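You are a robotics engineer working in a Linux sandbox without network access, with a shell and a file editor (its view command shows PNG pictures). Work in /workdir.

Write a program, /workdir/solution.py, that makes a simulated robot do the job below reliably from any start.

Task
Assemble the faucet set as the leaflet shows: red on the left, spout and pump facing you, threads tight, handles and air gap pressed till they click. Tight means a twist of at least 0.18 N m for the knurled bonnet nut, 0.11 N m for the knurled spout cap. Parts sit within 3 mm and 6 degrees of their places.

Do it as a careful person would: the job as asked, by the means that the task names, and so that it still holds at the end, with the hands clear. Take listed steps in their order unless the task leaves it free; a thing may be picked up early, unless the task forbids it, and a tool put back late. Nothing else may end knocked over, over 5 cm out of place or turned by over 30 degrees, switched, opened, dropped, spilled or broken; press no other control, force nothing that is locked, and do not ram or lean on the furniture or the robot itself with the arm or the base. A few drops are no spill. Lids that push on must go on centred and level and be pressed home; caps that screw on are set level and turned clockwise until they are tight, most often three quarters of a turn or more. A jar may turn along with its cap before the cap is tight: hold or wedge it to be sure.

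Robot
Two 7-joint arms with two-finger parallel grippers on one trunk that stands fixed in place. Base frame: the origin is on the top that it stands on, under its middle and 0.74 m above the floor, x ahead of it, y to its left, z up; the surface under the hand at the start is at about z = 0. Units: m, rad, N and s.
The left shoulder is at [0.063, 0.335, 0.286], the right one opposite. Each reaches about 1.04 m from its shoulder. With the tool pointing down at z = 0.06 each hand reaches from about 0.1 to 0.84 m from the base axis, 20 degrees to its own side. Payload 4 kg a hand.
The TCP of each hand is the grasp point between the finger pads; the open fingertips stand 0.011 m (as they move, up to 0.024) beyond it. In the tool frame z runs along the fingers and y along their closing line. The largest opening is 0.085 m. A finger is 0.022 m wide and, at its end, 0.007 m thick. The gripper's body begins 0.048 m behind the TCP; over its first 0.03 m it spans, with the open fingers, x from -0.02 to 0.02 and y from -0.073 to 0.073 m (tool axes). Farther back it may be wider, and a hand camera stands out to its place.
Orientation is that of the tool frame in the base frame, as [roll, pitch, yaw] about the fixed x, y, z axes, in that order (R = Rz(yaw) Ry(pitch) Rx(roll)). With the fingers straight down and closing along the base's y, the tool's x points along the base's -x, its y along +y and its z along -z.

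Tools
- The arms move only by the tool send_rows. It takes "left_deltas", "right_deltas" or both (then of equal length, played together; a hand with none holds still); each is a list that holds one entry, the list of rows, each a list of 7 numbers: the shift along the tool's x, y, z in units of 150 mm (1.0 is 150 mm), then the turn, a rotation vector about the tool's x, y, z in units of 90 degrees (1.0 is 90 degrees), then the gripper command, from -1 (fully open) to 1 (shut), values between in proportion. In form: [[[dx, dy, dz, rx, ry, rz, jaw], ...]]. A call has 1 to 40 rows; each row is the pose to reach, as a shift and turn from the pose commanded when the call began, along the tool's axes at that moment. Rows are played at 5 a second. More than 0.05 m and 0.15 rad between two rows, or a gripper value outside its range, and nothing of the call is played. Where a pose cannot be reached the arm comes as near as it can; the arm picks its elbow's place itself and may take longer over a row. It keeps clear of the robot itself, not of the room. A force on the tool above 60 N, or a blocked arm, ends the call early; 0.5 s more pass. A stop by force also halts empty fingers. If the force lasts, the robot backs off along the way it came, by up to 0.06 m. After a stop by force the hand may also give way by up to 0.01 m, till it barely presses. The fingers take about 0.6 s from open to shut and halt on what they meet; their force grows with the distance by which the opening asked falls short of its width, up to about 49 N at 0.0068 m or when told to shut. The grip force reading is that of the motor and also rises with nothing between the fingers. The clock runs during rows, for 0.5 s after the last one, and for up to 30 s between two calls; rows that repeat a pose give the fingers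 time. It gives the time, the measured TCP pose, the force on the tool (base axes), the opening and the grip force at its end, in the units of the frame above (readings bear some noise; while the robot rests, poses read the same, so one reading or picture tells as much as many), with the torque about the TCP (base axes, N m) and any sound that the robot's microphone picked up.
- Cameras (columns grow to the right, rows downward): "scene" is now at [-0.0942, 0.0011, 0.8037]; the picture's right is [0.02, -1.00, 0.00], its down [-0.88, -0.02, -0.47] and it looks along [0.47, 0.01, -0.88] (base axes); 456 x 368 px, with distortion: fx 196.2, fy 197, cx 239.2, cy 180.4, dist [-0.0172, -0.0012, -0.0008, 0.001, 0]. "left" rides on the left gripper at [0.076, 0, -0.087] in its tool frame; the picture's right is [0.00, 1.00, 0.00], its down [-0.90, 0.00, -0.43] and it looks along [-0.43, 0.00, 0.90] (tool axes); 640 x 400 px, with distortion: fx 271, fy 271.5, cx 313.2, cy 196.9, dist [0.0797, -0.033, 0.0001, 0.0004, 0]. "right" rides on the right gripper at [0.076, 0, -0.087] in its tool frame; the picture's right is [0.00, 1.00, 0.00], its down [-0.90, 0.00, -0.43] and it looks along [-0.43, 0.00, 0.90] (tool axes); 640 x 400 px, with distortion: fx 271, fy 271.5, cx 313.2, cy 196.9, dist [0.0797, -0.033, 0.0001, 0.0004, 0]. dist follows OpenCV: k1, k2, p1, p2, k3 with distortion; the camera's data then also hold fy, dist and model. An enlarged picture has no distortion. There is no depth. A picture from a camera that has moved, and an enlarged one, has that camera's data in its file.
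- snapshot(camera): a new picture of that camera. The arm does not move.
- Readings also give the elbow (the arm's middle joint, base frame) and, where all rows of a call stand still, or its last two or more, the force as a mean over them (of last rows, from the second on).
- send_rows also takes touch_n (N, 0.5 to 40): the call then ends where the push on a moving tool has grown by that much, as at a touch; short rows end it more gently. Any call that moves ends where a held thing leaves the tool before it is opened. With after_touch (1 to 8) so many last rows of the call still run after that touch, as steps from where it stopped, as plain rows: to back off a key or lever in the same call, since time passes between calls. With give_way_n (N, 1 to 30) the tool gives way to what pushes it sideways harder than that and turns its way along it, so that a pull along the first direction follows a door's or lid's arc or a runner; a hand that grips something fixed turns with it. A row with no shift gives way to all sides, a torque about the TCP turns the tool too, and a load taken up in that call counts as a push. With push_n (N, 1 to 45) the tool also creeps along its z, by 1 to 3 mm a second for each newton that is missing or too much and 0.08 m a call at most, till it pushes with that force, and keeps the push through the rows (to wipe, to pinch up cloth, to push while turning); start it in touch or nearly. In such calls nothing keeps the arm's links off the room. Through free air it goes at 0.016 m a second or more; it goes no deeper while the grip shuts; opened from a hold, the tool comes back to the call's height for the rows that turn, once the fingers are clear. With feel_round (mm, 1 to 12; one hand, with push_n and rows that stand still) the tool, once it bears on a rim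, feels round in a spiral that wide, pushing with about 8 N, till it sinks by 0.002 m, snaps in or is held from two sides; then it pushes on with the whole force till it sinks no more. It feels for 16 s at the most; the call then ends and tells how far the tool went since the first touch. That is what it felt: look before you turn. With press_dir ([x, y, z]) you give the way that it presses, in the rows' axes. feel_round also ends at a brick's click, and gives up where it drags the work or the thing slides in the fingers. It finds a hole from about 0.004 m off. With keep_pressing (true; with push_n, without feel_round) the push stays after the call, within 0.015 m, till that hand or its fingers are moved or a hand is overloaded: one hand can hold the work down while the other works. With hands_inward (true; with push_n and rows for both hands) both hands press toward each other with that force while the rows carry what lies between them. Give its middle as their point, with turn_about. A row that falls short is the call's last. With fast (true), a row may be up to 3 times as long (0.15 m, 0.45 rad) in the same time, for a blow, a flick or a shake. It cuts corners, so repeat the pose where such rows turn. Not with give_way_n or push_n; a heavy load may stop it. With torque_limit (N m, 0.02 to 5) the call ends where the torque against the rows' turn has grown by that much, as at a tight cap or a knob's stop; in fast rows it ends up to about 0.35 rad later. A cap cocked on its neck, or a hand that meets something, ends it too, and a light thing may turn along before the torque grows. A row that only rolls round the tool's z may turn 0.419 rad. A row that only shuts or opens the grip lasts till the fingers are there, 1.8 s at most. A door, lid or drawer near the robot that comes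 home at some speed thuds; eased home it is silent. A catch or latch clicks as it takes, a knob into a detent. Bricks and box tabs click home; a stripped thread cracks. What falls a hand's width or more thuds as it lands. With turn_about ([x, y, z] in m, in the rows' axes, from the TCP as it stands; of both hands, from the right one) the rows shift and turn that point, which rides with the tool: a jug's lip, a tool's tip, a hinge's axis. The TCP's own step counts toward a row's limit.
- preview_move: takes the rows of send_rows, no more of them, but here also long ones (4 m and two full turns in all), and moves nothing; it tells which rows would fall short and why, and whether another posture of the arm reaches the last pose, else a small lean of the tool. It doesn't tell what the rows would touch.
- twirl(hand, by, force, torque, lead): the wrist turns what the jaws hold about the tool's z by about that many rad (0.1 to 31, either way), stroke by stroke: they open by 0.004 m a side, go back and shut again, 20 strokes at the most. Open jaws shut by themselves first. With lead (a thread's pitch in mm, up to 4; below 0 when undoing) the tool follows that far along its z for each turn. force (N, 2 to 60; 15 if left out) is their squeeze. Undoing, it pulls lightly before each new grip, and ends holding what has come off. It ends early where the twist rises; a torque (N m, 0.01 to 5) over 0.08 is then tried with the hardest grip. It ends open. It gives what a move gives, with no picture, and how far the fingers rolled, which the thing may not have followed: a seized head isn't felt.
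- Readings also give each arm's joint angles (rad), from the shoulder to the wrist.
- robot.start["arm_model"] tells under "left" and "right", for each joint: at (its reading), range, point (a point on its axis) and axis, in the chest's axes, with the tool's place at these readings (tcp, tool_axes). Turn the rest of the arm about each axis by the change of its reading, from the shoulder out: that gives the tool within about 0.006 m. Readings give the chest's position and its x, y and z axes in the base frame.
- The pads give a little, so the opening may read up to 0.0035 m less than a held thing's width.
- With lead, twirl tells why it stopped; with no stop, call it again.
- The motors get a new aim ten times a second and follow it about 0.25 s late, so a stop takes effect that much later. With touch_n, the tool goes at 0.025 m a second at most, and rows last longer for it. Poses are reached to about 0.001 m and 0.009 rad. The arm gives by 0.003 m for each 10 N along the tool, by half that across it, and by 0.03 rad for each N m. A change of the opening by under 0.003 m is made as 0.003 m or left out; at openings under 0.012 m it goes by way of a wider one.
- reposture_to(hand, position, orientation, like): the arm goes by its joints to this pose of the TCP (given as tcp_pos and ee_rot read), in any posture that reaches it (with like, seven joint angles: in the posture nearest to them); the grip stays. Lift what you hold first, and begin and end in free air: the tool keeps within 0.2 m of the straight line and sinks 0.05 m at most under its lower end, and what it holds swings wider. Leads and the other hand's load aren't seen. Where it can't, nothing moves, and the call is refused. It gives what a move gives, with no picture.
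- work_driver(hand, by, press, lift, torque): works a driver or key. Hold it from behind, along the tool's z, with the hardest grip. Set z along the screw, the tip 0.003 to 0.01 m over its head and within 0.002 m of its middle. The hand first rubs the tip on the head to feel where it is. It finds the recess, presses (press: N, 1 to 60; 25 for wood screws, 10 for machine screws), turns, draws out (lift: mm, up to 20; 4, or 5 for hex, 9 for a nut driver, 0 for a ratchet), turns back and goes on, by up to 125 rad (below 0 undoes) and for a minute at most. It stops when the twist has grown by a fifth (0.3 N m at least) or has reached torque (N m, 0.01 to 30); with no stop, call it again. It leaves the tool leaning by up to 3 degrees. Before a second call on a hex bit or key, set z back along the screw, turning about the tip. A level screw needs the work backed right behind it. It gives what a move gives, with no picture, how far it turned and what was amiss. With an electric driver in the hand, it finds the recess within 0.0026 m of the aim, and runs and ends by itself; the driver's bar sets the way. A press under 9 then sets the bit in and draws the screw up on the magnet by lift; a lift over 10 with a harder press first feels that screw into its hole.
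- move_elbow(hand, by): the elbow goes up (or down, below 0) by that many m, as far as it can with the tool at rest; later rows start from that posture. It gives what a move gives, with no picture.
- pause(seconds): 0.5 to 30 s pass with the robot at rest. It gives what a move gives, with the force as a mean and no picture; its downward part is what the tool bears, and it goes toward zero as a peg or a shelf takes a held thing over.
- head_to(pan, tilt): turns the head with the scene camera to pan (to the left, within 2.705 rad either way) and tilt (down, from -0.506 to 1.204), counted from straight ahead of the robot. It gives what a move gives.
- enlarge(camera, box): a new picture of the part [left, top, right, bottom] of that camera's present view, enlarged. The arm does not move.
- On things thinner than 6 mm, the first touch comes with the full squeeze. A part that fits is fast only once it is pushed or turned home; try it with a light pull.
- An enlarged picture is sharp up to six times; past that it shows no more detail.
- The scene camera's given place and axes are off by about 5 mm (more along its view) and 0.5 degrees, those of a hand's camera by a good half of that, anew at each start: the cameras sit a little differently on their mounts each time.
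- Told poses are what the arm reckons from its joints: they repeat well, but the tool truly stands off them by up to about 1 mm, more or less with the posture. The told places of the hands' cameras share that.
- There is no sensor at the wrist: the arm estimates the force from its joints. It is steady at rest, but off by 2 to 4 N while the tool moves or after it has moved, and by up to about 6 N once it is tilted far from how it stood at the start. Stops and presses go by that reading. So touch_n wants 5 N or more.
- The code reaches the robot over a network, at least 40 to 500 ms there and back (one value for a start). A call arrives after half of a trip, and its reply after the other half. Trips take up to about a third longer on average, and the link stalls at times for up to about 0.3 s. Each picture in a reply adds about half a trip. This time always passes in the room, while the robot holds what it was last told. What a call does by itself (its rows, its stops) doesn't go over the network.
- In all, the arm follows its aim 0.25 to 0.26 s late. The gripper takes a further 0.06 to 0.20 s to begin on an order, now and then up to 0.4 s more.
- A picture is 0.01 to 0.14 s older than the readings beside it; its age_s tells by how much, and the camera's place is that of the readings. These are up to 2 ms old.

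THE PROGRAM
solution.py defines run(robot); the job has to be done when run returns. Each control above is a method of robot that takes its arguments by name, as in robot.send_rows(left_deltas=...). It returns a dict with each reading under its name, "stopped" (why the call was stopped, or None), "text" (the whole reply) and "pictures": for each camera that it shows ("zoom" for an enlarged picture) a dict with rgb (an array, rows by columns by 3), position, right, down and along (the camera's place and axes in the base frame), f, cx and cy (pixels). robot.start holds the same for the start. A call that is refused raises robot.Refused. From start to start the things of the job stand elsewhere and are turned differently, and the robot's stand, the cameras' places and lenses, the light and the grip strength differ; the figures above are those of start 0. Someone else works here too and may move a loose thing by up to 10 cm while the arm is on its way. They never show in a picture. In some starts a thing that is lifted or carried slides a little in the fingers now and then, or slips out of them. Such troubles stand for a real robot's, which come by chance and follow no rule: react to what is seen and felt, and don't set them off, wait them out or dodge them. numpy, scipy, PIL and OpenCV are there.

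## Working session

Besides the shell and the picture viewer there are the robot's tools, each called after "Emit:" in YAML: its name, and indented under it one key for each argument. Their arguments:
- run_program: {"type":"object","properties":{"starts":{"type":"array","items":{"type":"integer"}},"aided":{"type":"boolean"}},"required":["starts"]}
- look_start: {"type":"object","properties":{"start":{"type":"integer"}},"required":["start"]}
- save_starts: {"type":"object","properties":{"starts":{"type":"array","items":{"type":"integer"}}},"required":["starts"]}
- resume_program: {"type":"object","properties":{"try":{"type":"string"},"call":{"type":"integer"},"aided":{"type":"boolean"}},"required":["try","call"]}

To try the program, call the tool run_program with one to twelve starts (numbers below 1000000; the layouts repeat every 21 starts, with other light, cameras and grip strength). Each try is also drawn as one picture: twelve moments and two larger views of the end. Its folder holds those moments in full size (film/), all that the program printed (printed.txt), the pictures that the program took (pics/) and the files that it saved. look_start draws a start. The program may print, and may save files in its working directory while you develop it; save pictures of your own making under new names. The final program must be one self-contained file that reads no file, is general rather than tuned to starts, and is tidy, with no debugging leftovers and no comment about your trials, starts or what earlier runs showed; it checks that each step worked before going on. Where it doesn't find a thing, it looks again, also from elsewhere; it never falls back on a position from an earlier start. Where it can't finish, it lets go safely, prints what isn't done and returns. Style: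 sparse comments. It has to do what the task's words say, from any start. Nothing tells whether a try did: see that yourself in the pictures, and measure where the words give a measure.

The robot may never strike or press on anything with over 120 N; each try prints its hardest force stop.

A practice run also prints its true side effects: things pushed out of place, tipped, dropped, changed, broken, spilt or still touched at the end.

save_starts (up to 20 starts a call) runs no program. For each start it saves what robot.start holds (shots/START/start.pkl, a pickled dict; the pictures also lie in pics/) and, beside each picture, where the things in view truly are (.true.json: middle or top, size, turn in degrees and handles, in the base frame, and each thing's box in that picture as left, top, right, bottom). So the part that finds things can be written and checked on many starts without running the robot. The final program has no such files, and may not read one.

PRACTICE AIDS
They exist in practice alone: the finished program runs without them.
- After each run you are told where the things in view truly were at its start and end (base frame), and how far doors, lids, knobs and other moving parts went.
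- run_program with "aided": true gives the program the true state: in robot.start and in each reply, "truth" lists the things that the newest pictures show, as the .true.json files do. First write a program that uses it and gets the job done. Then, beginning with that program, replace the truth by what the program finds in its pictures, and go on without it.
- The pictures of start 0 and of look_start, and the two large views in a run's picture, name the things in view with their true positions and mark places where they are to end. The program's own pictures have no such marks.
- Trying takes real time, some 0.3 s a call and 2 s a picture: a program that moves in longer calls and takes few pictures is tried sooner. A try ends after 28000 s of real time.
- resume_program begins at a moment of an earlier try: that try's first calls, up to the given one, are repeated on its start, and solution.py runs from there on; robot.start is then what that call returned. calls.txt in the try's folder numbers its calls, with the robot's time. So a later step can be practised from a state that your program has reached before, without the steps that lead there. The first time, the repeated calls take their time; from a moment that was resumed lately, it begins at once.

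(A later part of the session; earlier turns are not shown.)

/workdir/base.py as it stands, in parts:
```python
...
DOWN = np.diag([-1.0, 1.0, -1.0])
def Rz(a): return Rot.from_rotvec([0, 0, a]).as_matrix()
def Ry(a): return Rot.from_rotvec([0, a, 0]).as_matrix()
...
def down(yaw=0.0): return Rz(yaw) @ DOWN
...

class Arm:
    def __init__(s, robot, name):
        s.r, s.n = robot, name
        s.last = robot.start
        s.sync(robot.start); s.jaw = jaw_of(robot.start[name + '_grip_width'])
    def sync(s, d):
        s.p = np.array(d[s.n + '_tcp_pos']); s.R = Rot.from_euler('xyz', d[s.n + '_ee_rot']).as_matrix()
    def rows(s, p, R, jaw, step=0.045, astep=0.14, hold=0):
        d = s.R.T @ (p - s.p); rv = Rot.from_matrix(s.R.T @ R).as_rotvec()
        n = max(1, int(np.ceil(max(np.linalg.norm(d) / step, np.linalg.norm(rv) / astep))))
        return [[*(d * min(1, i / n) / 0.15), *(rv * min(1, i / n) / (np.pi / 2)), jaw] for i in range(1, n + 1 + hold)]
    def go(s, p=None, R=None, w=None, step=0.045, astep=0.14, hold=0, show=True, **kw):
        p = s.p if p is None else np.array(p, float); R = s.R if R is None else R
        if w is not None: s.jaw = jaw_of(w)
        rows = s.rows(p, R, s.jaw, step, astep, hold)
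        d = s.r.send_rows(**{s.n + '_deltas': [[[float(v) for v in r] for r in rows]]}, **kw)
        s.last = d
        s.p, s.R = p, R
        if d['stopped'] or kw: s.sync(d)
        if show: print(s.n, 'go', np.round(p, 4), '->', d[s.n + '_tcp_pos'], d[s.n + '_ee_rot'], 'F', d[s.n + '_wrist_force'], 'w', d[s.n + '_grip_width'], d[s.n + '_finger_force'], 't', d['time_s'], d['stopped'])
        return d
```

```bash
cd /workdir; ls runs runs/003_start0 runs/003_start0/*/; cut -c1-400 runs/003_start0/printed.txt | head -70; cat runs/003_start0/calls.txt | cut -c1-200
```

```text
runs:
003_start0

runs/003_start0:
calls.txt
film
film.png
pics
printed.txt
solution.py

runs/003_start0/film/:
00_0s.png
01_0s.png
02_8s.png
03_8s.png
04_8s.png
05_8s.png
06_15s.png
07_15s.png
08_15s.png
09_15s.png
10_17s.png
11_17s.png

runs/003_start0/pics/:
000_left.json
000_left.png
000_right.json
000_right.png
000_scene.json
000_scene.png
005_zoom.json
005_zoom.png
007_zoom.json
007_zoom.png
010_left.json
010_left.png
011_zoom.json
011_zoom.png
012_zoom.json
012_zoom.png
013_zoom.json
013_zoom.png
014_zoom.json
014_zoom.png
015_zoom.json
015_zoom.png
left go [0.35 0.5  0.42] -> [0.3499, 0.4992, 0.4203] [3.141, 0.0, 3.14] F [0.0, -1.7, -0.1] w 0.0853 0.1 t 4.2 None
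time_s: 4.2
left_tcp_pos: [0.3499, 0.4992, 0.4203]
left_ee_rot: [3.141, 0.0, 3.14]
left_wrist_force: [0.0, -1.7, -0.1]
left_wrist_torque: [0.31, 0.02, -0.01]
left_grip_width: 0.0853
left_finger_force: 0.1
left_joint angles: [1.499, -0.578, 1.223, 1.468, 0.562, 1.845, 2.976]
left_elbow: [0.053, 0.5552, 0.642]
right_tcp_pos: [0.4177, -0.1924, 0.3642]
right_ee_rot: [3.141, 0.0, -3.141]
right_wrist_force: [0.1, -0.1, 0.1]
right_wrist_torque: [0.01, 0.02, 0.0]
right_grip_width: 0.0853
right_finger_force: 0.0
right_joint angles: [-0.269, 0.253, -0.827, 1.47, 0.185, 1.501, 2.585]
right_elbow: [0.1551, -0.3638, 0.6941]
left joints allow a turn about the tool's z of: [0.349, -6.283]
chest position: [0.0002, 0.0002, 0.2858]
chest axes: [[1.0, 0.0, 0.0], [0.0, 1.0, 0.0], [0.0, 0.0, 1.0]]
head pan, tilt: [0.017, 1.086]
dict_keys(['stopped', 'text', 'time_s', 'left_tcp_pos', 'left_ee_rot', 'left_wrist_force', 'left_wrist_torque', 'left_grip_width', 'left_finger_force', 'left_joint angles', 'left_elbow', 'right_tcp_pos', 'right_ee_rot', 'right_wrist_force', 'right_wrist_torque', 'right_grip_width', 'right_finger_force', 'right_joint angles', 'right_elbow', "left joints allow a turn about the tool's z of", 'chest p
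right go [ 0.35 -0.5   0.42] -> [0.3498, -0.4997, 0.4196] [3.141, 0.0, -3.141] F [-0.4, -1.1, 0.4] w 0.0853 0.0 t 8.0 None
time_s: 9.4
left_tcp_pos: [0.3499, 0.4991, 0.4203]
left_ee_rot: [3.141, 0.0, 3.14]
left_wrist_force: [0.6, -1.9, 0.0]
left_wrist_torque: [0.31, 0.1, -0.01]
left_grip_width: 0.0853
left_finger_force: 0.1
left_joint angles: [1.499, -0.578, 1.223, 1.468, 0.562, 1.845, 2.976]
left_elbow: [0.053, 0.5552, 0.642]
right_tcp_pos: [0.3499, -0.4997, 0.4196]
right_ee_rot: [3.14, 0.0, -3.141]
right_wrist_force: [-0.4, -1.2, 0.4]
right_wrist_torque: [0.32, 0.05, -0.1]
right_grip_width: 0.0853
right_finger_force: 0.1
right_joint angles: [-1.573, 0.524, -1.772, 1.417, 0.527, 1.805, 3.046]
right_elbow: [0.047, -0.5349, 0.653]
chest position: [0.0002, 0.0002, 0.2858]
chest axes: [[1.0, 0.0, 0.0], [0.0, 1.0, 0.0], [0.0, 0.0, 1.0]]
head pan, tilt: [0.0, 0.752] dict_keys([])
3.66 times; it has an f, cx and cy of its own {'position': array([-7.460e-02, -1.000e-04,  8.291e-01]), 'right': array([-5.e-04, -1.e+00,  0.e+00]), 'down': array([-6.831e-01,  3.000e-04, -7.304e-01]), 'along': array([ 7.304e-01, -3.000e-04, -6.831e-01]), 'f': 718.5, 'cx': 291.6, 'cy': 187.4, 'age_s': 0.11, 'rgb': (373, 456, 3)}
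left go [0.42 0.08 0.32] -> [0.4203, 0.0799, 0.3206] [-3.14, 0.498, -3.142] F [0.4, -2.1, 0.9] w 0.0853 0.1 t 15.1 None
1.27 times; it has an f, cx and cy of its own {'position': array([0.311 , 0.0796, 0.36  ]), 'right': array([ 8.0e-04,  1.0e+00, -1.7e-03]), 'down': array([5.889e-01, 8.000e-04, 8.082e-01]), 'along': array([ 0.8082, -0.0016, -0.5889]), 'f': 344.4, 'cx': 312.1, 'cy': 194.7, 'age_s': 0.126, 'rgb': (397, 640, 3)}
2.89 times; it has an f, cx and cy of its own {'position': array([0.311 , 0.0796, 0.3599]), 'right': array([ 8.0e-04,  1.0e+00, -1.5e-03]), 'down': array([5.890e-01, 7.000e-04, 8.082e-01]), 'along': array([ 0.8082, -0.0015, -0.589 ]), 'f': 783.0, 'cx': 512.5, 'cy': 387.7, 'age_s': 0.116, 'rgb': (397, 640, 3)}
2.89 times; it has an f, cx and cy of its own {'position': array([0.311 , 0.0796, 0.3599]), 'right': array([ 8.0e-04,  1.0e+00, -1.4e-03]), 'down': array([5.890e-01, 6.000e-04, 8.082e-01]), 'along': array([ 0.8082, -0.0015, -0.589 ]), 'f': 782.6, 'cx': 89.6, 'cy': 387.7, 'age_s': 0.106, 'rgb': (397, 640, 3)}
2.88 times; it has an f, cx and cy of its own {'position': array([0.311 , 0.0796, 0.3599]), 'right': array([ 7.0e-04,  1.0e+00, -1.4e-03]), 'down': array([5.890e-01, 6.000e-04, 8.082e-01]), 'along': array([ 0.8082, -0.0015, -0.589 ]), 'f': 779.8, 'cx': 511.7, 'cy': 48.3, 'age_s': 0.115, 'rgb': (397, 640, 3)}
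2.88 times; it has an f, cx and cy of its own {'position': array([0.311 , 0.0796, 0.3599]), 'right': array([ 8.0e-04,  1.0e+00, -1.5e-03]), 'down': array([5.890e-01, 6.000e-04, 8.082e-01]), 'along': array([ 0.8082, -0.0015, -0.589 ]), 'f': 779.4, 'cx': 90.5, 'cy': 48.5, 'age_s': 0.125, 'rgb': (397, 640, 3)}
[{'name': 'hot cartridge', 'centre': [0.541, 0.514, 0.032], 'size': [0.027, 0.027, 0.064], 'yaw': 137.0, 'tilt': 0, 'foot_top_z': [0.0, 0.064]}, {'name': 'cold cartridge', 'centre': [0.184, -0.298, 0.032], 'size': [0.027, 0.027, 0.064], 'yaw': -27.0, 'tilt': 0, 'foot_top_z': [0.0, 0.064]}, {'name': 'deck plate', 'centre': [0.13, -0.099, 0.01], 'size': [0.26, 0.056, 0.02], 'yaw': -82.0, 'tilt': 0, 
['Refused', 'start']
1 4.2 s send_rows
2 8.0 s send_rows
3 9.4 s head_to
4 9.6 s enlarge
5 11.2 s head_to
6 11.3 s enlarge
7 15.1 s send_rows
8 15.3 s snapshot
9 15.6 s enlarge
10 15.9 s enlarge
11 16.1 s enlarge
12 16.5 s enlarge
13 16.8 s enlarge
```

View /workdir/runs/003_start0/film.png

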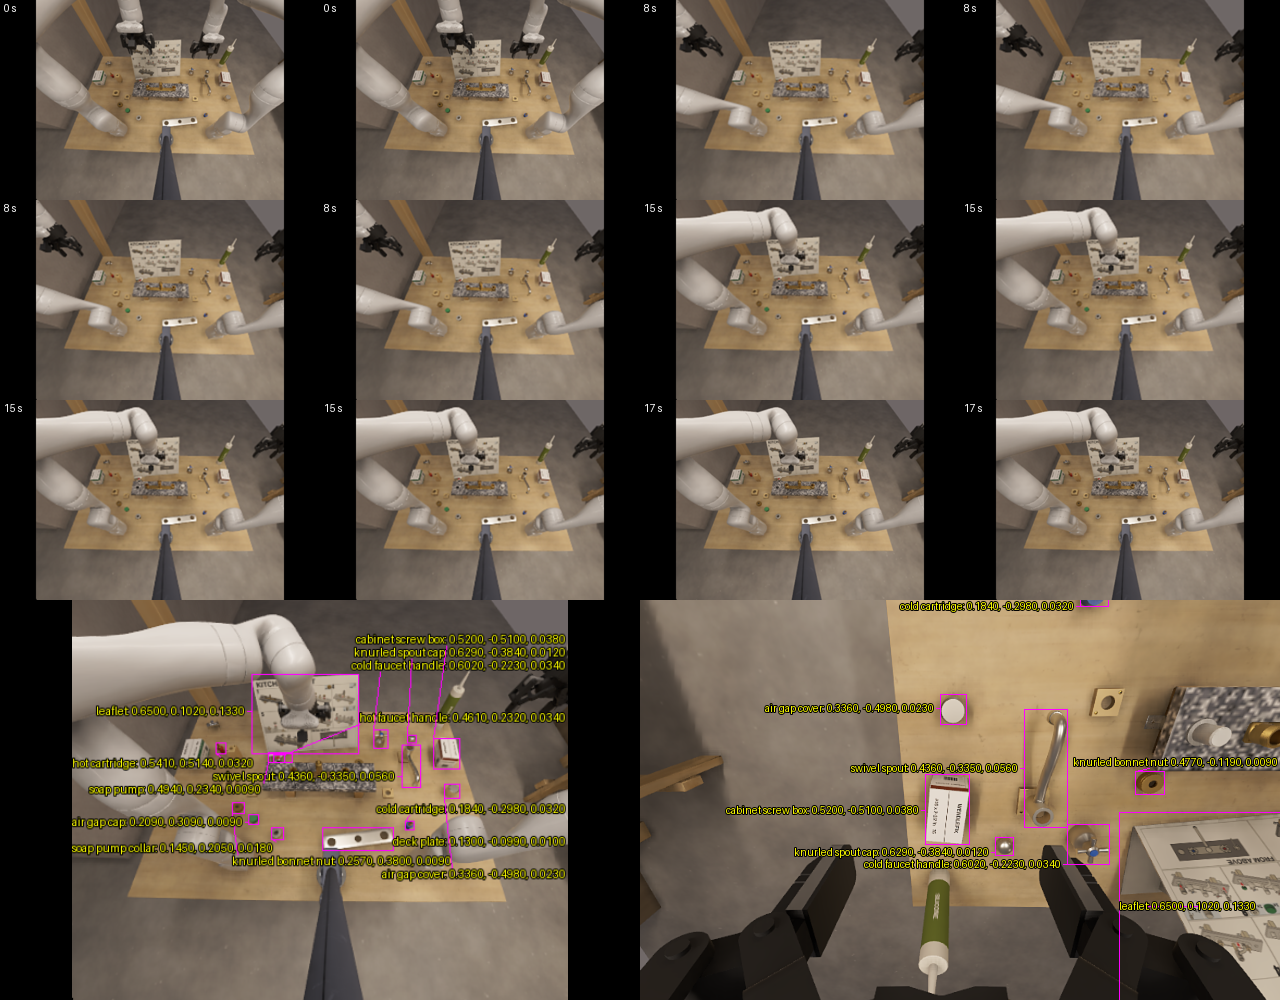

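```bash
cd /workdir && cat > mont.py <<'EOF'
#!/usr/bin/env python3
# usage: mont.py out cols [-r] [-s scale] files...
import sys
from PIL import Image, ImageDraw
a=sys.argv[1:]; out=a.pop(0); cols=int(a.pop(0)); rot=False; sc=1.0
while a[0].startswith('-'):
    o=a.pop(0)
    if o=='-r': rot=True
    if o=='-s': sc=float(a.pop(0))
ims=[Image.open(f).convert('RGB') for f in a]
if rot: ims=[i.rotate(180) for i in ims]
ims=[i.resize((int(i.width*sc),int(i.height*sc)),Image.LANCZOS) for i in ims]
W=max(i.width for i in ims);H=max(i.height for i in ims)
M=Image.new('RGB',(W*cols,H*((len(ims)+cols-1)//cols)))
for k,i in enumerate(ims):
    ImageDraw.Draw(i).text((3,2),a[k].split('/')[-1][:-4],fill=(255,255,0))
    M.paste(i,(k%cols*W,k//cols*H))
M.save(out)
EOF
chmod +x mont.py; P=runs/003_start0/pics; ./mont.py tmp/m.png 2 -r $P/015_zoom.png $P/014_zoom.png $P/013_zoom.png $P/012_zoom.png; ./mont.py tmp/m2.png 2 -s 1.7 $P/005_zoom.png $P/007_zoom.png
```

```text
(no output)
```

View /workdir/tmp/m.png

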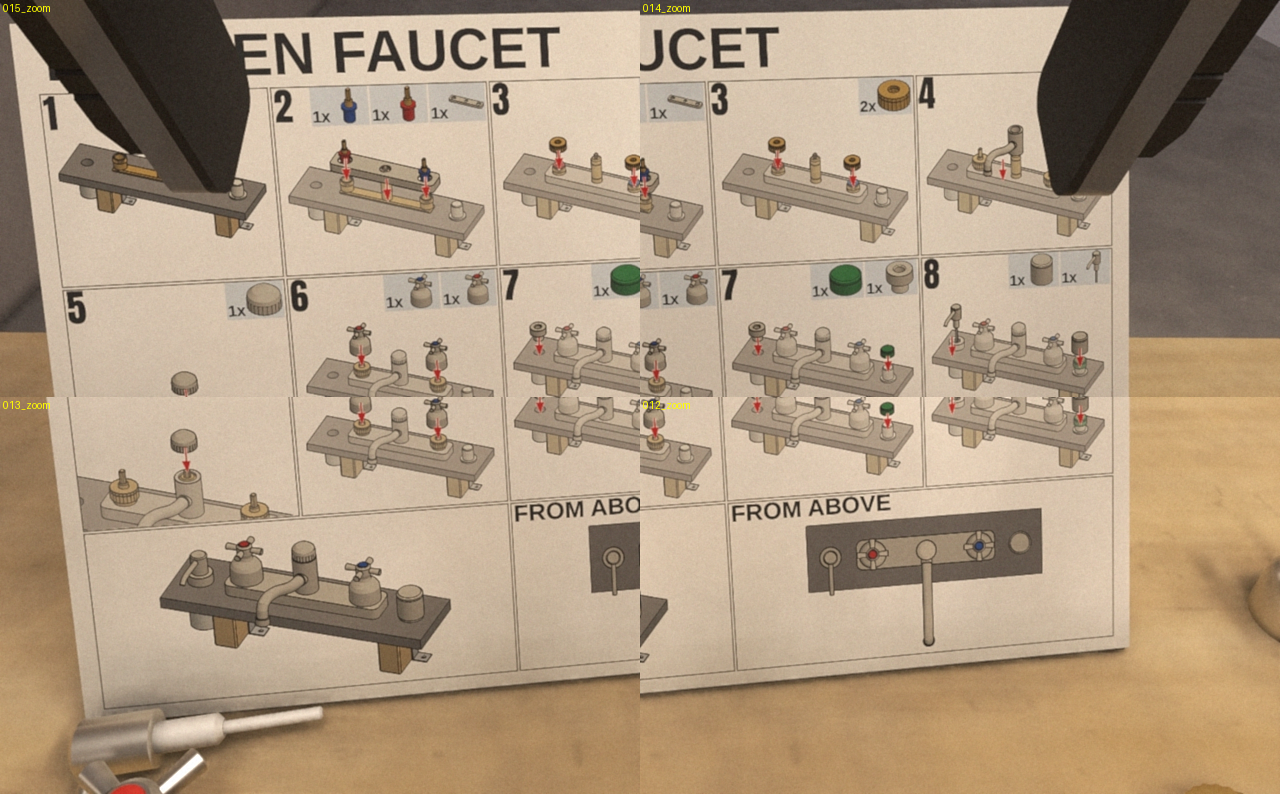

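View /workdir/tmp/m2.png

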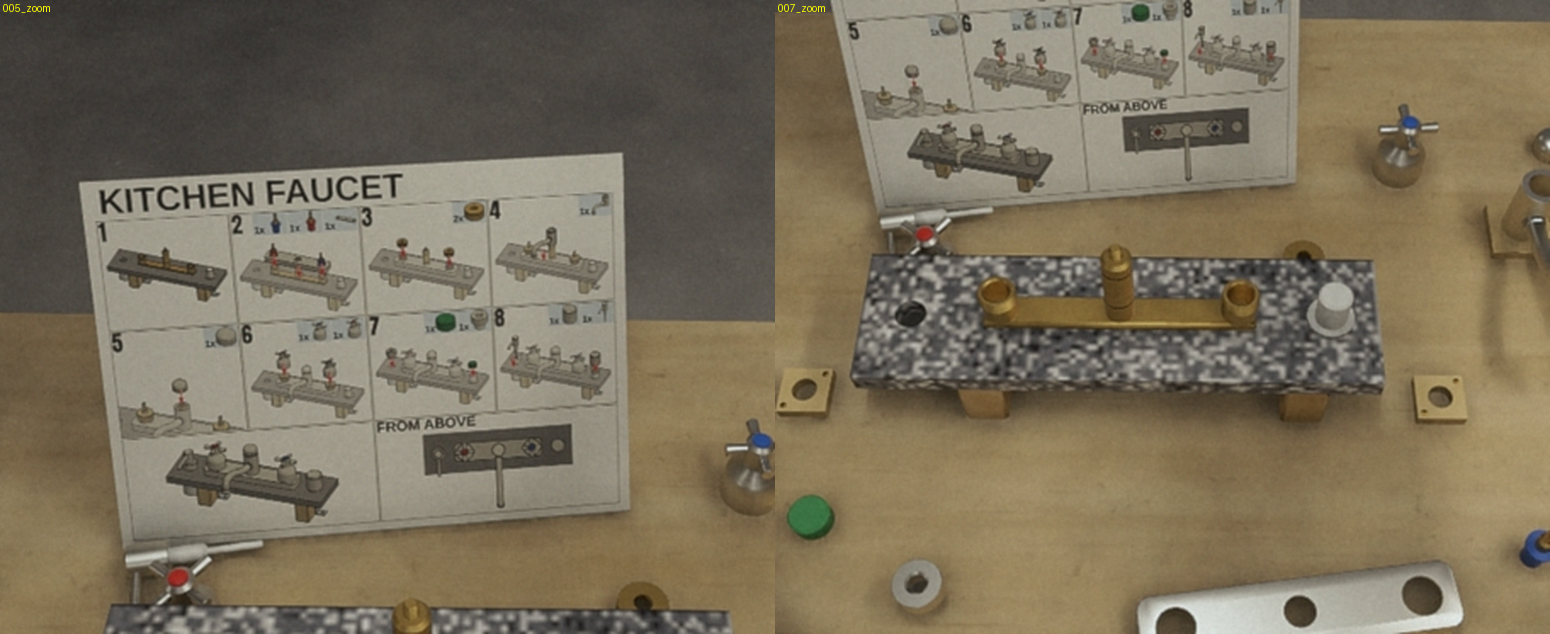

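```bash
cd /workdir && cat >> base.py <<'EOF'

CAMP = np.array([0.076, 0, -0.087])
CAMR = np.array([[0, 1, 0], [-0.9034, 0, -0.4289], [-0.4289, 0, 0.9034]])
def zoom_at(robot, arm, X, size, name=None):
    c = robot.start['pictures'][arm.n]
    C = arm.p + arm.R @ CAMP
    v = CAMR @ arm.R.T @ (np.array(X) - C)
    x, y = v[0] / v[2], v[1] / v[2]; r2 = x * x + y * y
    k = 1 + c['dist'][0] * r2 + c['dist'][1] * r2 * r2
    u, w = c['cx'] + c['f'] * x * k, c['cy'] + c['fy'] * y * k
    h = max(34, c['f'] * size / 2 / v[2])
    u = np.clip(u, 1.6 * h, 640 - 1.6 * h); w = np.clip(w, h, 400 - h)
    d = robot.enlarge(camera=arm.n, box=[int(u - 1.6 * h), int(w - h), int(u + 1.6 * h), int(w + h)])
    if name:
        pickle.dump((d['pictures']['zoom'], arm.p, arm.R, d.get('truth')), open(name + '.pkl', 'wb'))
        cv2.imwrite(name + '.png', d['pictures']['zoom']['rgb'][::-1, ::-1, ::-1])
    return d
def view(robot, arm, X, dist, elev, azim, size, name, off=12):
    """camera looks at X from elevation elev (deg), heading azim"""
    e, a = np.radians(elev), np.radians(azim)
    ray = np.array([np.cos(e) * np.cos(a), np.cos(e) * np.sin(a), -np.sin(e)])
    R = Rz(a) @ Ry(-np.radians(90 - elev - 25.4 + off)) @ DOWN
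    p = np.array(X) - ray * dist - R @ CAMP
    arm.go(p, R)
    return zoom_at(robot, arm, X, size, name)
EOF
cat base.py > solution.py; cat >> solution.py <<'EOF'

def run(robot):
    L, R = Arm(robot, 'left'), Arm(robot, 'right')
    T = {}
    for t in robot.start['truth']: T.setdefault(t['name'], []).append(t)
    R.go([0.35, -0.4, 0.42])
    for n, az in (('hot cartridge', 0), ('knurled bonnet nut', 60), ('air gap cap', 60), ('soap pump collar', 80), ('hot faucet handle', -80), ('soap pump', -70)):
        t = T[n][0]; s = max(t['size']) * 1.35
        for el in (90, 55, 30):
            view(robot, L, t['centre'], 0.27 if el > 40 else 0.32, el, az, s, f"v_{n.replace(' ', '_')}_{el}")
        L.go(L.p + [0, 0, 0.2])
    for n, X in (('hole', [0.39, 0.235, 0.09]), ('sockL', [0.39, 0.16, 0.11]), ('post', [0.39, 0.06, 0.14]), ('sockR', [0.39, -0.04, 0.11]), ('gap', [0.39, -0.12, 0.11])):
        for el in (90, 55, 20):
            view(robot, L, X, 0.25, el, 0, 0.10, f"v_{n}_{el}")
    L.go([0.35, 0.4, 0.42], down())
    for n, az in (('cold cartridge', -70), ('air gap cover', -30), ('swivel spout', -70), ('knurled spout cap', 0), ('cold faucet handle', 0), ('deck plate', 80)):
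        t = T[n][0]; s = min(0.2, max(t['size']) * 1.35)
        for el in (90, 55, 30):
            if n == 'deck plate' and el == 90: az_ = 0
            else: az_ = az
            view(robot, R, t['centre'], 0.29 if el > 40 else 0.4, el, az_, s, f"v_{n.replace(' ', '_')}_{el}")
        R.go(R.p + [0, 0, 0.15])
EOF
```

```text
(no output)
```

Emit:
run_program:
  starts: [0]
  aided: true

```text
start 0: the program ran to its end; ended at 165 s after 116 calls; force stops 2, the hardest at 79 N; side effects: none; picture: runs/004_start0/film.png
truly, at the start (base frame, m): hot cartridge middle [0.541, 0.514, 0.032], turned 137.0 degrees; cold cartridge middle [0.184, -0.298, 0.032], turned -27.0 degrees; deck plate middle [0.13, -0.099, 0.01], turned -82.0 degrees; swivel spout middle [0.436, -0.335, 0.056], turned -90.0 degrees; soap pump collar middle [0.145, 0.205, 0.018], turned -131.0 degrees; soap pump middle [0.494, 0.234, 0.009], turned -170.0 degrees; knurled bonnet nut middle [0.257, 0.38, 0.009], turned -17.0 degrees; hot faucet handle middle [0.461, 0.232, 0.034], turned 53.0 degrees; knurled bonnet nut middle [0.477, -0.119, 0.009], turned -177.0 degrees; cold faucet handle middle [0.602, -0.223, 0.034], turned -175.0 degrees; knurled spout cap middle [0.629, -0.384, 0.012], turned 103.0 degrees; air gap cap middle [0.209, 0.309, 0.009], turned -9.0 degrees; air gap cover middle [0.336, -0.498, 0.023], turned 6.0 degrees
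truly, at the end (base frame, m): hot cartridge middle [0.541, 0.514, 0.032], turned 137.0 degrees; cold cartridge middle [0.184, -0.298, 0.032], turned -27.0 degrees; deck plate middle [0.13, -0.099, 0.01], turned -82.0 degrees; swivel spout middle [0.436, -0.335, 0.056], turned -90.0 degrees; soap pump collar middle [0.145, 0.205, 0.018], turned -131.0 degrees; soap pump middle [0.494, 0.234, 0.009], turned -170.0 degrees; knurled bonnet nut middle [0.257, 0.38, 0.009], turned -17.0 degrees; hot faucet handle middle [0.461, 0.232, 0.034], turned 53.0 degrees; knurled bonnet nut middle [0.477, -0.119, 0.009], turned -177.0 degrees; cold faucet handle middle [0.602, -0.223, 0.034], turned -175.0 degrees; knurled spout cap middle [0.629, -0.384, 0.012], turned 103.0 degrees; air gap cap middle [0.209, 0.309, 0.009], turned -9.0 degrees; air gap cover middle [0.307, -0.508, 0.023], turned -6.0 degrees; pocket screw box middle [0.5, 0.61, 0.038], turned 5.0 degrees
 0.2184] -> [0.2629, -0.4625, 0.2062] [3.12, 0.403, 2.611] F [1.2, -1.7, 0.1] w 0.0853 0.1 t 122.6 None
right go [ 0.136  -0.3825  0.3684] -> [0.3135, -0.4938, 0.3441] [3.119, 0.403, 2.611] F [-0.2, -0.7, -0.1] w 0.0853 0.1 t 124.4 None
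right go [ 0.4544 -0.3855  0.2438] -> [0.5713, -0.4563, 0.1226] [-2.854, -0.55, 1.818] F [-0.1, 0.2, 0.9] w 0.0853 0.0 t 127.4 None
right go [ 0.4142 -0.2752  0.2406] -> [0.5357, -0.3503, 0.1573] [-2.902, 0.049, 1.974] F [0.3, -0.2, 0.5] w 0.0853 0.1 t 129.4 None
right go [ 0.357  -0.118   0.2514] -> [0.4909, -0.2031, 0.2192] [-2.871, 0.468, 2.089] F [-1.3, -1.7, 1.9] w 0.0853 0.0 t 131.9 None
right go [ 0.357  -0.118   0.4014] -> [0.5401, -0.2337, 0.3572] [-2.871, 0.469, 2.089] F [-0.8, -1.1, 2.0] w 0.0853 0.0 t 134.5 None
right go [ 0.6828 -0.384   0.1998] -> [0.691, -0.3658, 0.1274] [-3.061, -0.285, 2.756] F [0.4, -0.4, 0.8] w 0.0853 0.1 t 137.4 None
right go [ 0.5654 -0.384   0.1966] -> [0.5819, -0.3251, 0.1312] [-3.058, 0.332, 2.805] F [0.8, -0.1, 1.3] w 0.0853 0.1 t 140.2 None
right go [ 0.398  -0.384   0.2074] -> [0.4259, -0.2646, 0.1502] [-3.033, 0.765, 2.855] F [2.0, -0.5, 1.7] w 0.0853 0.0 t 142.6 None
right go [ 0.398  -0.384   0.3574] -> [0.4376, -0.2562, 0.3] [-3.035, 0.761, 2.857] F [2.1, -1.4, 1.7] w 0.0853 0.1 t 144.7 None
right go [ 0.6558 -0.223   0.2218] -> [0.7001, -0.2091, 0.1516] [-3.063, -0.197, 2.766] F [1.7, -0.5, 1.3] w 0.0853 0.1 t 148.1 None
right go [ 0.5384 -0.223   0.2186] -> [0.5903, -0.1693, 0.145] [-3.058, 0.419, 2.813] F [1.3, -0.6, 2.4] w 0.0853 0.0 t 150.9 None
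right go [ 0.371  -0.223   0.2294] -> [0.4341, -0.1089, 0.1493] [-3.026, 0.848, 2.869] F [1.1, -0.9, 1.4] w 0.0853 0.0 t 153.0 None
right go [ 0.371  -0.223   0.3794] -> [0.4322, -0.0964, 0.2991] [-3.026, 0.843, 2.87] F [0.3, -2.0, 3.3] w 0.0853 0.0 t 154.8 None
right go [ 0.1838 -0.099   0.1978] -> [0.3712, 0.0203, 0.1695] [-3.121, 0.079, 2.772] F [0.1, -0.9, 6.3] w 0.0811 0.4 t 157.5 stopped in row 8 (right hand): the force on the tool passed its limit at 79 N (the readings are from after the stop); the commanded pose is now the measured one
right go [ 0.1189 -0.1617  0.1946] -> [0.1717, -0.1241, 0.1901] [3.108, 0.304, -2.127] F [1.2, 0.0, 0.0] w 0.0853 0.0 t 162.0 None
right go [ 0.0899 -0.3265  0.2054] -> [0.1721, -0.1251, 0.191] [3.108, 0.303, -2.129] F [1.6, 0.0, 0.0] w 0.0853 0.0 t 163.2 None
right go [ 0.0899 -0.3265  0.3554] -> [0.2133, -0.0648, 0.3225] [3.108, 0.302, -2.128] F [0.6, -1.8, -0.2] w 0.0853 0.2 t 165.0 None
```

```bash
cd /workdir && cut -c1-330 runs/004_start0/printed.txt | head -50; cd runs/004_start0; ../../mont.py ../../tmp/m.png 3 v_hot_cartridge_{90,55,30}.png v_knurled_bonnet_nut_{90,55,30}.png v_air_gap_cap_{90,55,30}.png v_soap_pump_collar_{90,55,30}.png
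```

```text
right go [ 0.35 -0.4   0.42] -> [0.35, -0.4007, 0.4198] [3.138, 0.001, -3.142] F [0.5, 0.1, 0.6] w 0.0853 0.0 t 3.4 None
left go [0.5948 0.514  0.1998] -> [0.5946, 0.5143, 0.199] [-3.136, -0.231, -3.14] F [-0.4, -1.5, 0.5] w 0.0853 0.1 t 6.8 None
left go [0.4888 0.514  0.2003] -> [0.4879, 0.5142, 0.2001] [-3.142, 0.377, 3.138] F [1.3, -2.1, 0.7] w 0.0853 0.0 t 9.0 None
left go [0.3793 0.514  0.1874] -> [0.3793, 0.5137, 0.1877] [-3.136, 0.813, -3.136] F [2.1, -4.5, 0.5] w 0.0853 0.0 t 11.5 None
left go [0.3793 0.514  0.3874] -> [0.3783, 0.5143, 0.3864] [-3.141, 0.808, 3.142] F [0.8, -4.1, 1.4] w 0.0853 0.0 t 14.5 None
left go [0.2839 0.4266 0.1768] -> [0.2835, 0.426, 0.1763] [3.138, -0.237, -2.094] F [1.8, -0.6, 3.1] w 0.0853 0.0 t 17.6 None
left go [0.2309 0.3348 0.1773] -> [0.2364, 0.3439, 0.1776] [-3.141, 0.316, -2.096] F [1.2, -1.2, 0.9] w 0.0853 0.0 t 21.1 None
left go [0.1762 0.24   0.1644] -> [0.1814, 0.2484, 0.1713] [-3.14, 0.761, -2.096] F [1.5, -2.4, 0.9] w 0.0853 0.0 t 25.2 None
left go [0.1762 0.24   0.3644] -> [0.1876, 0.2593, 0.3711] [-3.14, 0.747, -2.096] F [1.6, -3.6, -0.6] w 0.0853 0.1 t 27.3 None
left go [0.2359 0.3556 0.1768] -> [0.2415, 0.3649, 0.1754] [-3.142, -0.298, -2.093] F [0.2, 0.0, 1.4] w 0.0853 0.1 t 29.7 None
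left go [0.1829 0.2638 0.1773] -> [0.1884, 0.2733, 0.1826] [3.14, 0.325, -2.093] F [0.1, -1.6, 0.4] w 0.0853 0.1 t 31.7 None
left go [0.1282 0.169  0.1644] -> [0.1377, 0.1856, 0.1774] [-3.14, 0.717, -2.089] F [0.1, -2.5, 0.3] w 0.0853 0.1 t 34.6 None
left go [0.1282 0.169  0.3644] -> [0.1473, 0.203, 0.3763] [-3.138, 0.708, -2.091] F [-1.1, -2.6, -1.6] w 0.0853 0.1 t 36.6 None
left go [0.1543 0.258  0.1858] -> [0.157, 0.2409, 0.2782] [-3.114, 0.164, -1.899] F [-0.4, -2.4, 1.3] w 0.0853 0.0 t 38.3 None
left go [0.1359 0.1536 0.1863] -> [0.1316, 0.1659, 0.245] [-3.108, 0.66, -1.882] F [0.8, -2.1, 1.4] w 0.0853 0.1 t 41.3 None
left go [0.1169 0.0458 0.1734] -> [0.1258, 0.1484, 0.2376] [-3.101, 0.74, -1.876] F [0.0, -1.8, -0.6] w 0.0853 0.0 t 43.4 None
left go [0.1169 0.0458 0.3734] -> [0.1259, 0.1559, 0.3283] [-3.103, 0.733, -1.878] F [-0.1, -4.9, -2.1] w 0.0853 0.1 t 45.0 None
left go [0.4703 0.179  0.2018] -> [0.4966, 0.2177, 0.1519] [-3.135, -0.157, 1.579] F [-1.5, -2.3, 1.9] w 0.0853 0.0 t 49.9 None
left go [0.4519 0.2834 0.2023] -> [0.4948, 0.3219, 0.1441] [-3.141, 0.458, 1.579] F [1.7, -2.8, 2.5] w 0.0853 0.0 t 51.9 None
left go [0.4329 0.3912 0.1894] -> [0.4938, 0.3858, 0.1311] [3.14, 0.71, 1.581] F [1.0, -2.0, 0.4] w 0.0853 0.1 t 54.2 None
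left go [0.4329 0.3912 0.3894] -> [0.4931, 0.3644, 0.3197] [3.138, 0.705, 1.583] F [0.3, -0.7, 1.0] w 0.0853 0.0 t 56.4 None
left go [0.5124 0.1835 0.1768] -> [0.5389, 0.1699, 0.085] [3.112, -0.346, 1.772] F [-1.2, -2.3, 3.2] w 0.0855 0.7 t 58.7 None
left go [0.4762 0.283  0.1773] -> [0.5197, 0.2745, 0.0969] [3.121, 0.276, 1.754] F [2.7, -0.7, 0.2] w 0.0853 0.0 t 60.7 None
left go [0.4387 0.3859 0.1644] -> [0.4992, 0.3829, 0.0958] [3.114, 0.706, 1.743] F [1.1, -1.6, 0.8] w 0.0853 0.0 t 62.8 None
left go [0.4387 0.3859 0.3644] -> [0.4983, 0.3607, 0.2945] [3.113, 0.705, 1.743] F [3.0, -0.8, 0.8] w 0.0853 0.1 t 65.0 None
left go [0.4438 0.235  0.2378] -> [0.4791, 0.226, 0.1518] [3.021, -0.251, 3.013] F [0.9, -0.8, 1.1] w 0.0853 0.0 t 68.0 None
left go [0.3493 0.235  0.2419] -> [0.386, 0.2399, 0.1571] [3.032, 0.368, 2.941] F [2.5, -3.7, 0.9] w 0.0853 0.0 t 70.0 None
left go [0.2695 0.235  0.1911] -> [0.3718, 0.2432, 0.1485] [3.019, 0.468, 2.927] F [1.8, -2.8, 0.3] w 0.0853 0.1 t 71.6 None
left go [0.4438 0.16   0.2578] -> [0.5286, 0.1509, 0.1167] [3.005, -0.642, 3.063] F [1.4, -1.8, 0.9] w 0.0853 0.0 t 74.8 None
left go [0.3493 0.16   0.2619] -> [0.4435, 0.1607, 0.1573] [3.038, -0.035, 2.985] F [0.8, -1.2, -0.5] w 0.0853 0.0 t 77.1 None
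left go [0.2695 0.16   0.2111] -> [0.3575, 0.1763, 0.144] [3.018, 0.534, 2.918] F [1.3, -1.8, 1.1] w 0.0853 0.1 t 79.4 None
left go [0.4438 0.06   0.2878] -> [0.5169, 0.0582, 0.1285] [3.009, -0.585, 3.058] F [2.1, -1.7, 0.1] w 0.0853 0.1 t 83.0 None
left go [0.3493 0.06   0.2919] -> [0.43, 0.0683, 0.1646] [3.034, 0.024, 2.977] F [0.7, -2.6, -0.2] w 0.0853 0.1 t 85.3 None
left go [0.2695 0.06   0.2411] -> [0.3387, 0.0848, 0.1449] [3.014, 0.633, 2.911] F [2.6, -4.4, 2.9] w 0.0853 0.0 t 87.3 None
left go [ 0.4438 -0.04    0.2578] -> [0.3615, 0.0589, 0.1329] [3.077, 0.162, 2.969] F [2.5, -1.0, -1.3] w 0.0853 0.0 t 89.3 stopped in row 5 (left hand): the force on the tool passed its limit at 77 N (the readings are from after the stop); the commanded pose is now the measured one
left go [ 0.3493 -0.04    0.2619] -> [0.352, -0.0434, 0.2587] [3.119, 0.354, -3.141] F [1.4, -1.6, 0.5] w 0.0853 0.1 t 91.1 None
left go [ 0.2695 -0.04    0.2111] -> [0.3039, -0.043, 0.2291] [3.119, 0.719, 3.135] F [1.1, -2.4, 1.6] w 0.0853 0.1 t 93.9 None
left go [ 0.4438 -0.12    0.2578] -> [0.467, -0.1145, 0.2268] [3.124, -0.382, -3.131] F [0.6, -1.2, 1.7] w 0.0853 0.0 t 97.2 None
left go [ 0.3493 -0.12    0.2619] -> [0.3737, -0.1152, 0.2454] [3.124, 0.225, 3.142] F [1.5, -1.8, 0.5] w 0.0853 0.0 t 99.6 None
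left go [ 0.2695 -0.12    0.2111] -> [0.3219, -0.1152, 0.2223] [3.122, 0.593, 3.135] F [2.0, -3.4, 2.0] w 0.0853 0.1 t 101.8 None
left go [0.35 0.4  0.42] -> [0.4711, 0.3958, 0.3894] [3.126, -0.372, -3.129] F [0.2, -3.0, -0.5] w 0.0853 0.3 t 106.5 None
right go [ 0.2024 -0.3485  0.2198] -> [0.2023, -0.3487, 0.2191] [3.141, -0.232, 1.92] F [1.0, -1.1, 1.4] w 0.0853 0.1 t 109.0 None
right go [ 0.1622 -0.2382  0.2166] -> [0.1825, -0.2939, 0.2174] [3.138, 0.077, 1.917] F [0.8, -2.1, 0.2] w 0.0853 0.0 t 111.6 None
right go [ 0.105  -0.081   0.2274] -> [0.1827, -0.2937, 0.2176] [3.138, 0.075, 1.916] F [0.7, -2.1, 0.1] w 0.0853 0.1 t 112.8 None
right go [ 0.105  -0.081   0.3774] -> [0.2168, -0.3887, 0.3283] [3.135, 0.07, 1.917] F [-0.3, -0.8, 0.1] w 0.0853 0.1 t 114.7 None
right go [ 0.3826 -0.5249  0.2108] -> [0.324, -0.5425, 0.0142] [2.719, -0.857, 2.761] F [6.1, 0.7, 18.2] w 0.0816 0.1 t 118.1 stopped in row 12 (right hand): the arm was blocked (hand on something outside); the commanded pose is now the measured one
right go [ 0.2809 -0.4662  0.2076] -> [0.2762, -0.4693, 0.2032] [3.122, 0.372, 2.613] F [1.0, -2.0, -0.1] w 0.0853 0.0 t 121.1 None
right go [ 0.136  -0.3825  0.2184] -> [0.2629, -0.4625, 0.2062] [3.12, 0.403, 2.611] F [1.2, -1.7, 0.1] w 0.0853 0.1 t 122.6 None
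right go [ 0.136  -0.3825  0.3684] -> [0.3135, -0.4938, 0.3441] [3.119, 0.403, 2.611] F [-0.2, -0.7, -0.1] w 0.0853 0.1 t 124.4 None
right go [ 0.4544 -0.3855  0.2438] -> [0.5713, -0.4563, 0.1226] [-2.854, -0.55, 1.818] F [-0.1, 0.2, 0.9] w 0.0853 0.0 t 127.4 None
```

View /workdir/tmp/m.png

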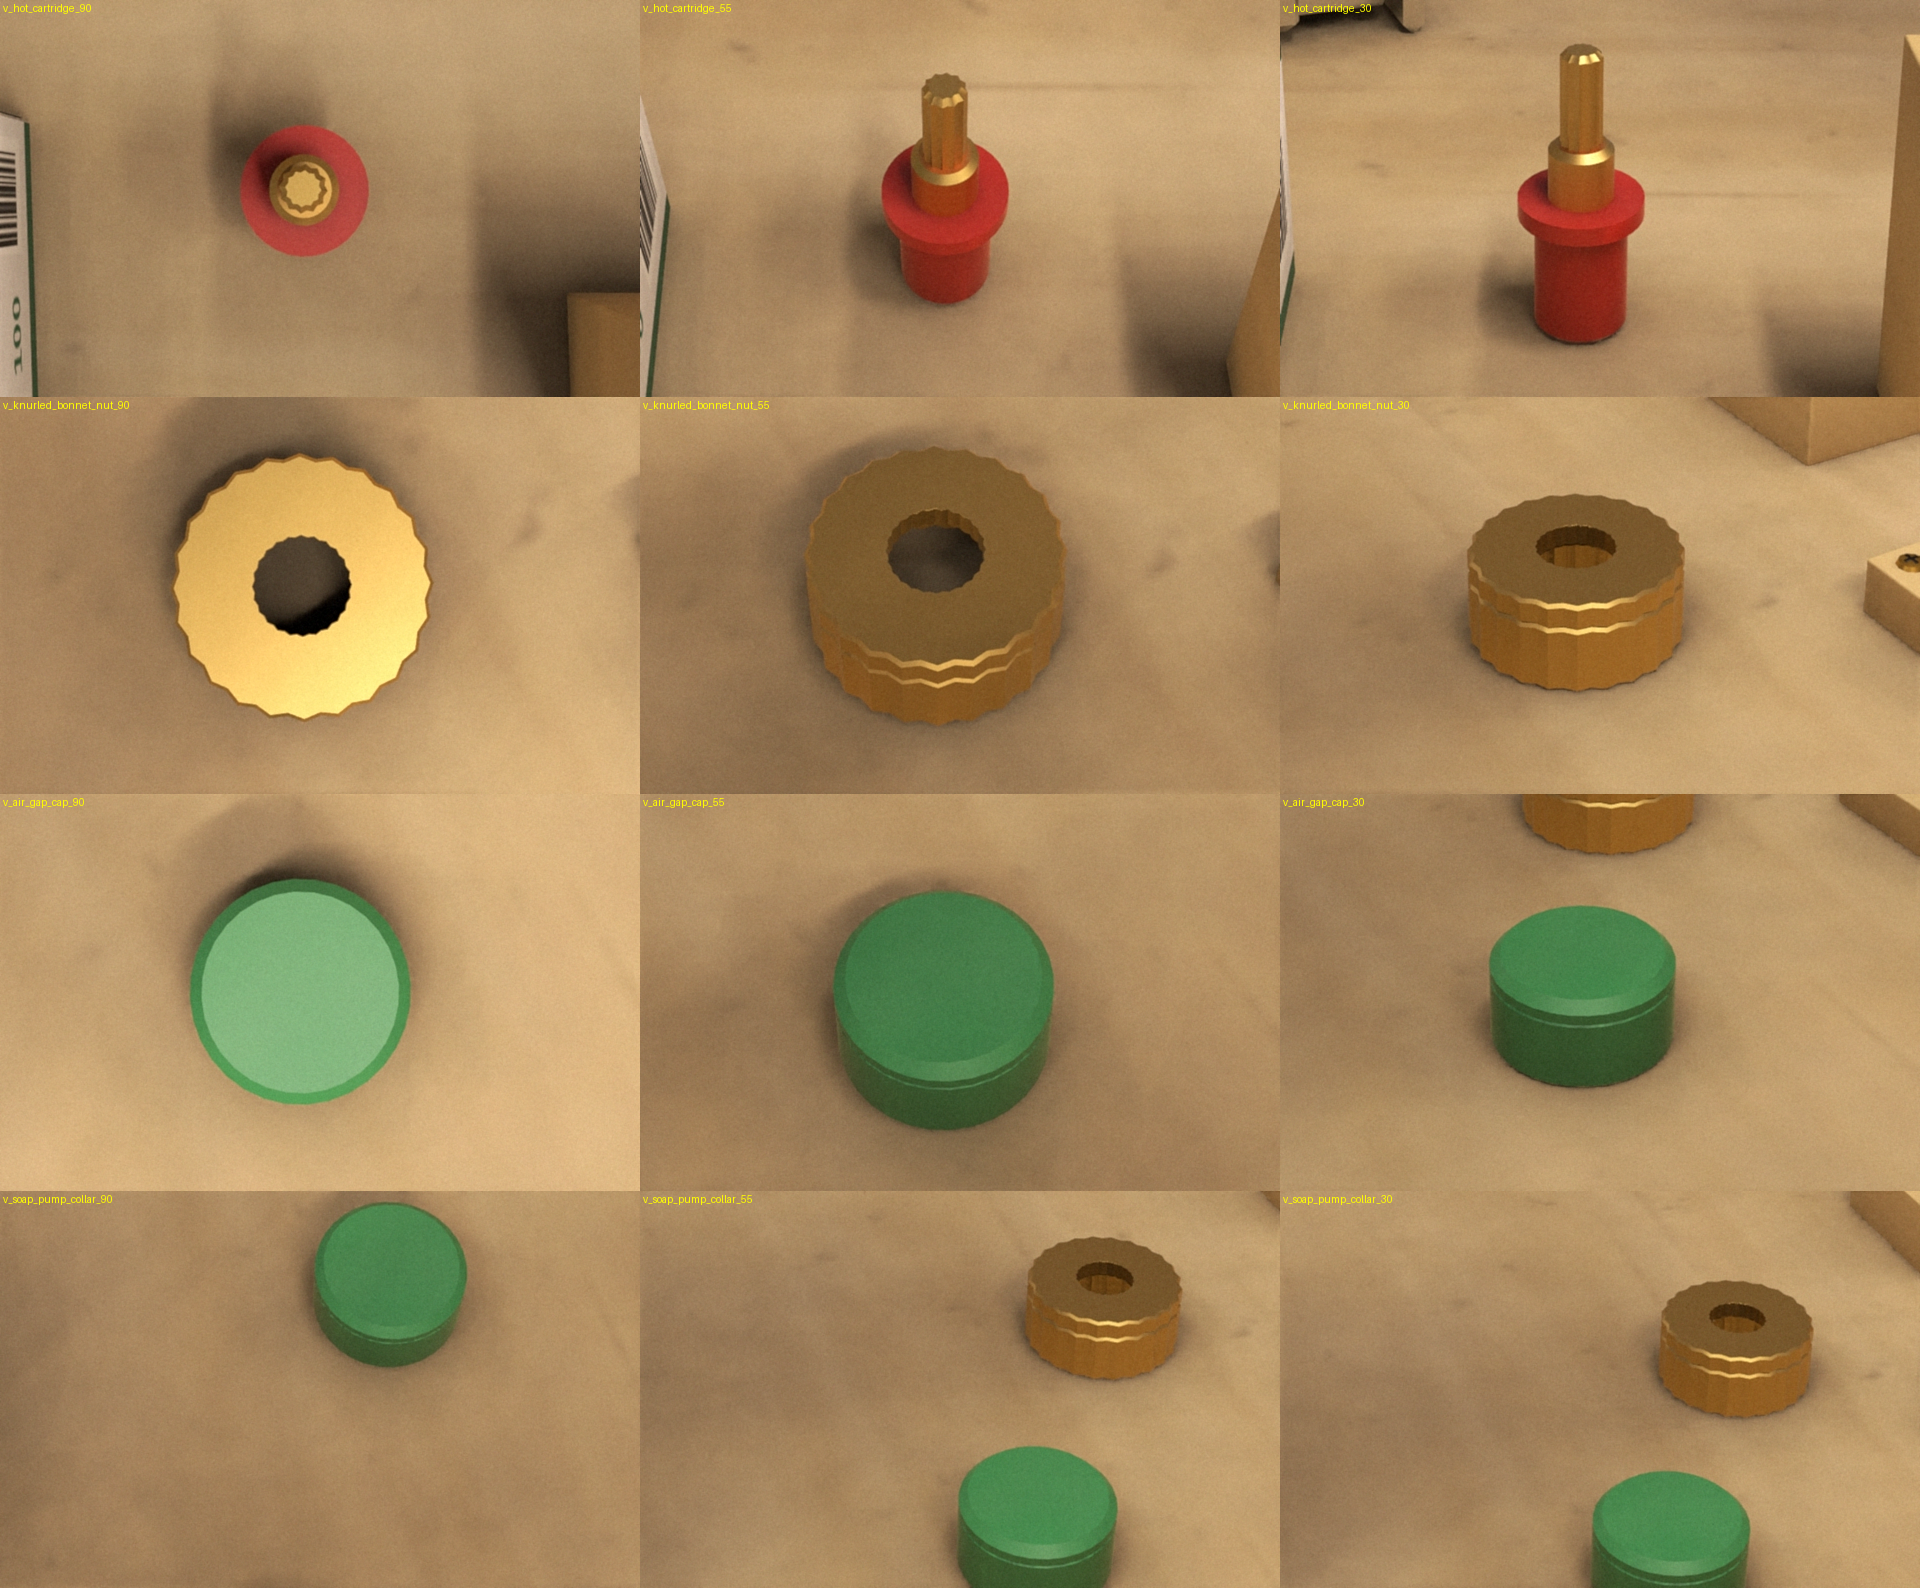

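```bash
cd /workdir
python3 - <<'EOF'
import re
s=open('base.py').read()
s=s.replace("""        if d['stopped'] or kw: s.sync(d)
""","""        if d['stopped'] or kw or np.linalg.norm(p - d[s.n + '_tcp_pos']) > 0.003 or Rot.from_matrix(R.T @ Rot.from_euler('xyz', d[s.n + '_ee_rot']).as_matrix()).magnitude() > 0.02:
            s.sync(d); print('   EXTRA', extra(d))
""")
s=s.replace("'t', d['time_s'], d['stopped'])","'q', d[s.n + '_joint angles'], 't', d['time_s'], d['stopped'])")
s=s.replace("class Arm:","""def extra(d):
    return ' | '.join(l for l in d['text'].split('\\n') if not l.startswith(('time_s', 'left_', 'right_', 'chest', 'head pan')))

class Arm:""")
s=s.replace("""    arm.go(p, R)
    return zoom_at""","""    pv = robot.preview_move(**{arm.n + '_deltas': [[[float(v) for v in r] for r in arm.rows(p, R, arm.jaw)]]})
    print('PREVIEW', name, pv['text'][:600], [k for k in pv if k != 'text'])
    arm.go(p, R)
    return zoom_at""")
open('base.py','w').write(s)
EOF
cat base.py > solution.py; cat >> solution.py <<'EOF'

def run(robot):
    L, R = Arm(robot, 'left'), Arm(robot, 'right')
    T = {}
    for t in robot.start['truth']: T.setdefault(t['name'], []).append(t)
    R.go([0.35, -0.45, 0.42])
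    sp = np.array(T['swivel spout'][0]['centre']); o = sp - [0.436, -0.335, 0.056]
    for n, az in (('soap pump collar', -30), ('hot faucet handle', -40), ('soap pump', -60)):
        t = T[n][0]; s = max(t['size']) * 1.35
        for el in (88, 55, 25):
            view(robot, L, t['centre'], 0.3 if el > 40 else 0.42, el, az if el > 40 else -75, s, f"v_{n.replace(' ', '_')}_{el}")
        L.go(L.p + [0, 0, 0.1])
    L.go([0.4, 0.25, 0.35], down())
    for n, X in (('hole', [0.38, 0.235, 0.09]), ('sockL', [0.38, 0.16, 0.11]), ('post', [0.38, 0.06, 0.14]), ('gap', [0.38, -0.12, 0.11])):
        for el in (90, 55, 22):
            view(robot, L, X + o, 0.25, el, 0 if el > 40 else -50, 0.10, f"v_{n}_{el}")
    L.go([0.4, 0.1, 0.42], down())
    L.go([0.35, 0.45, 0.42], down())
    for n, az in (('air gap cover', 0), ('swivel spout', 0), ('knurled spout cap', 0), ('deck plate', 80)):
        t = T[n][0]; s = min(0.17, max(t['size']) * 1.35)
        for el in (90, 55, 25):
            view(robot, R, t['centre'], 0.3 if el > 40 else 0.42, el, az if el > 60 else 85, s, f"v_{n.replace(' ', '_')}_{el}")
        R.go(R.p + [0, 0, 0.1])
EOF
```

```text
(no output)
```

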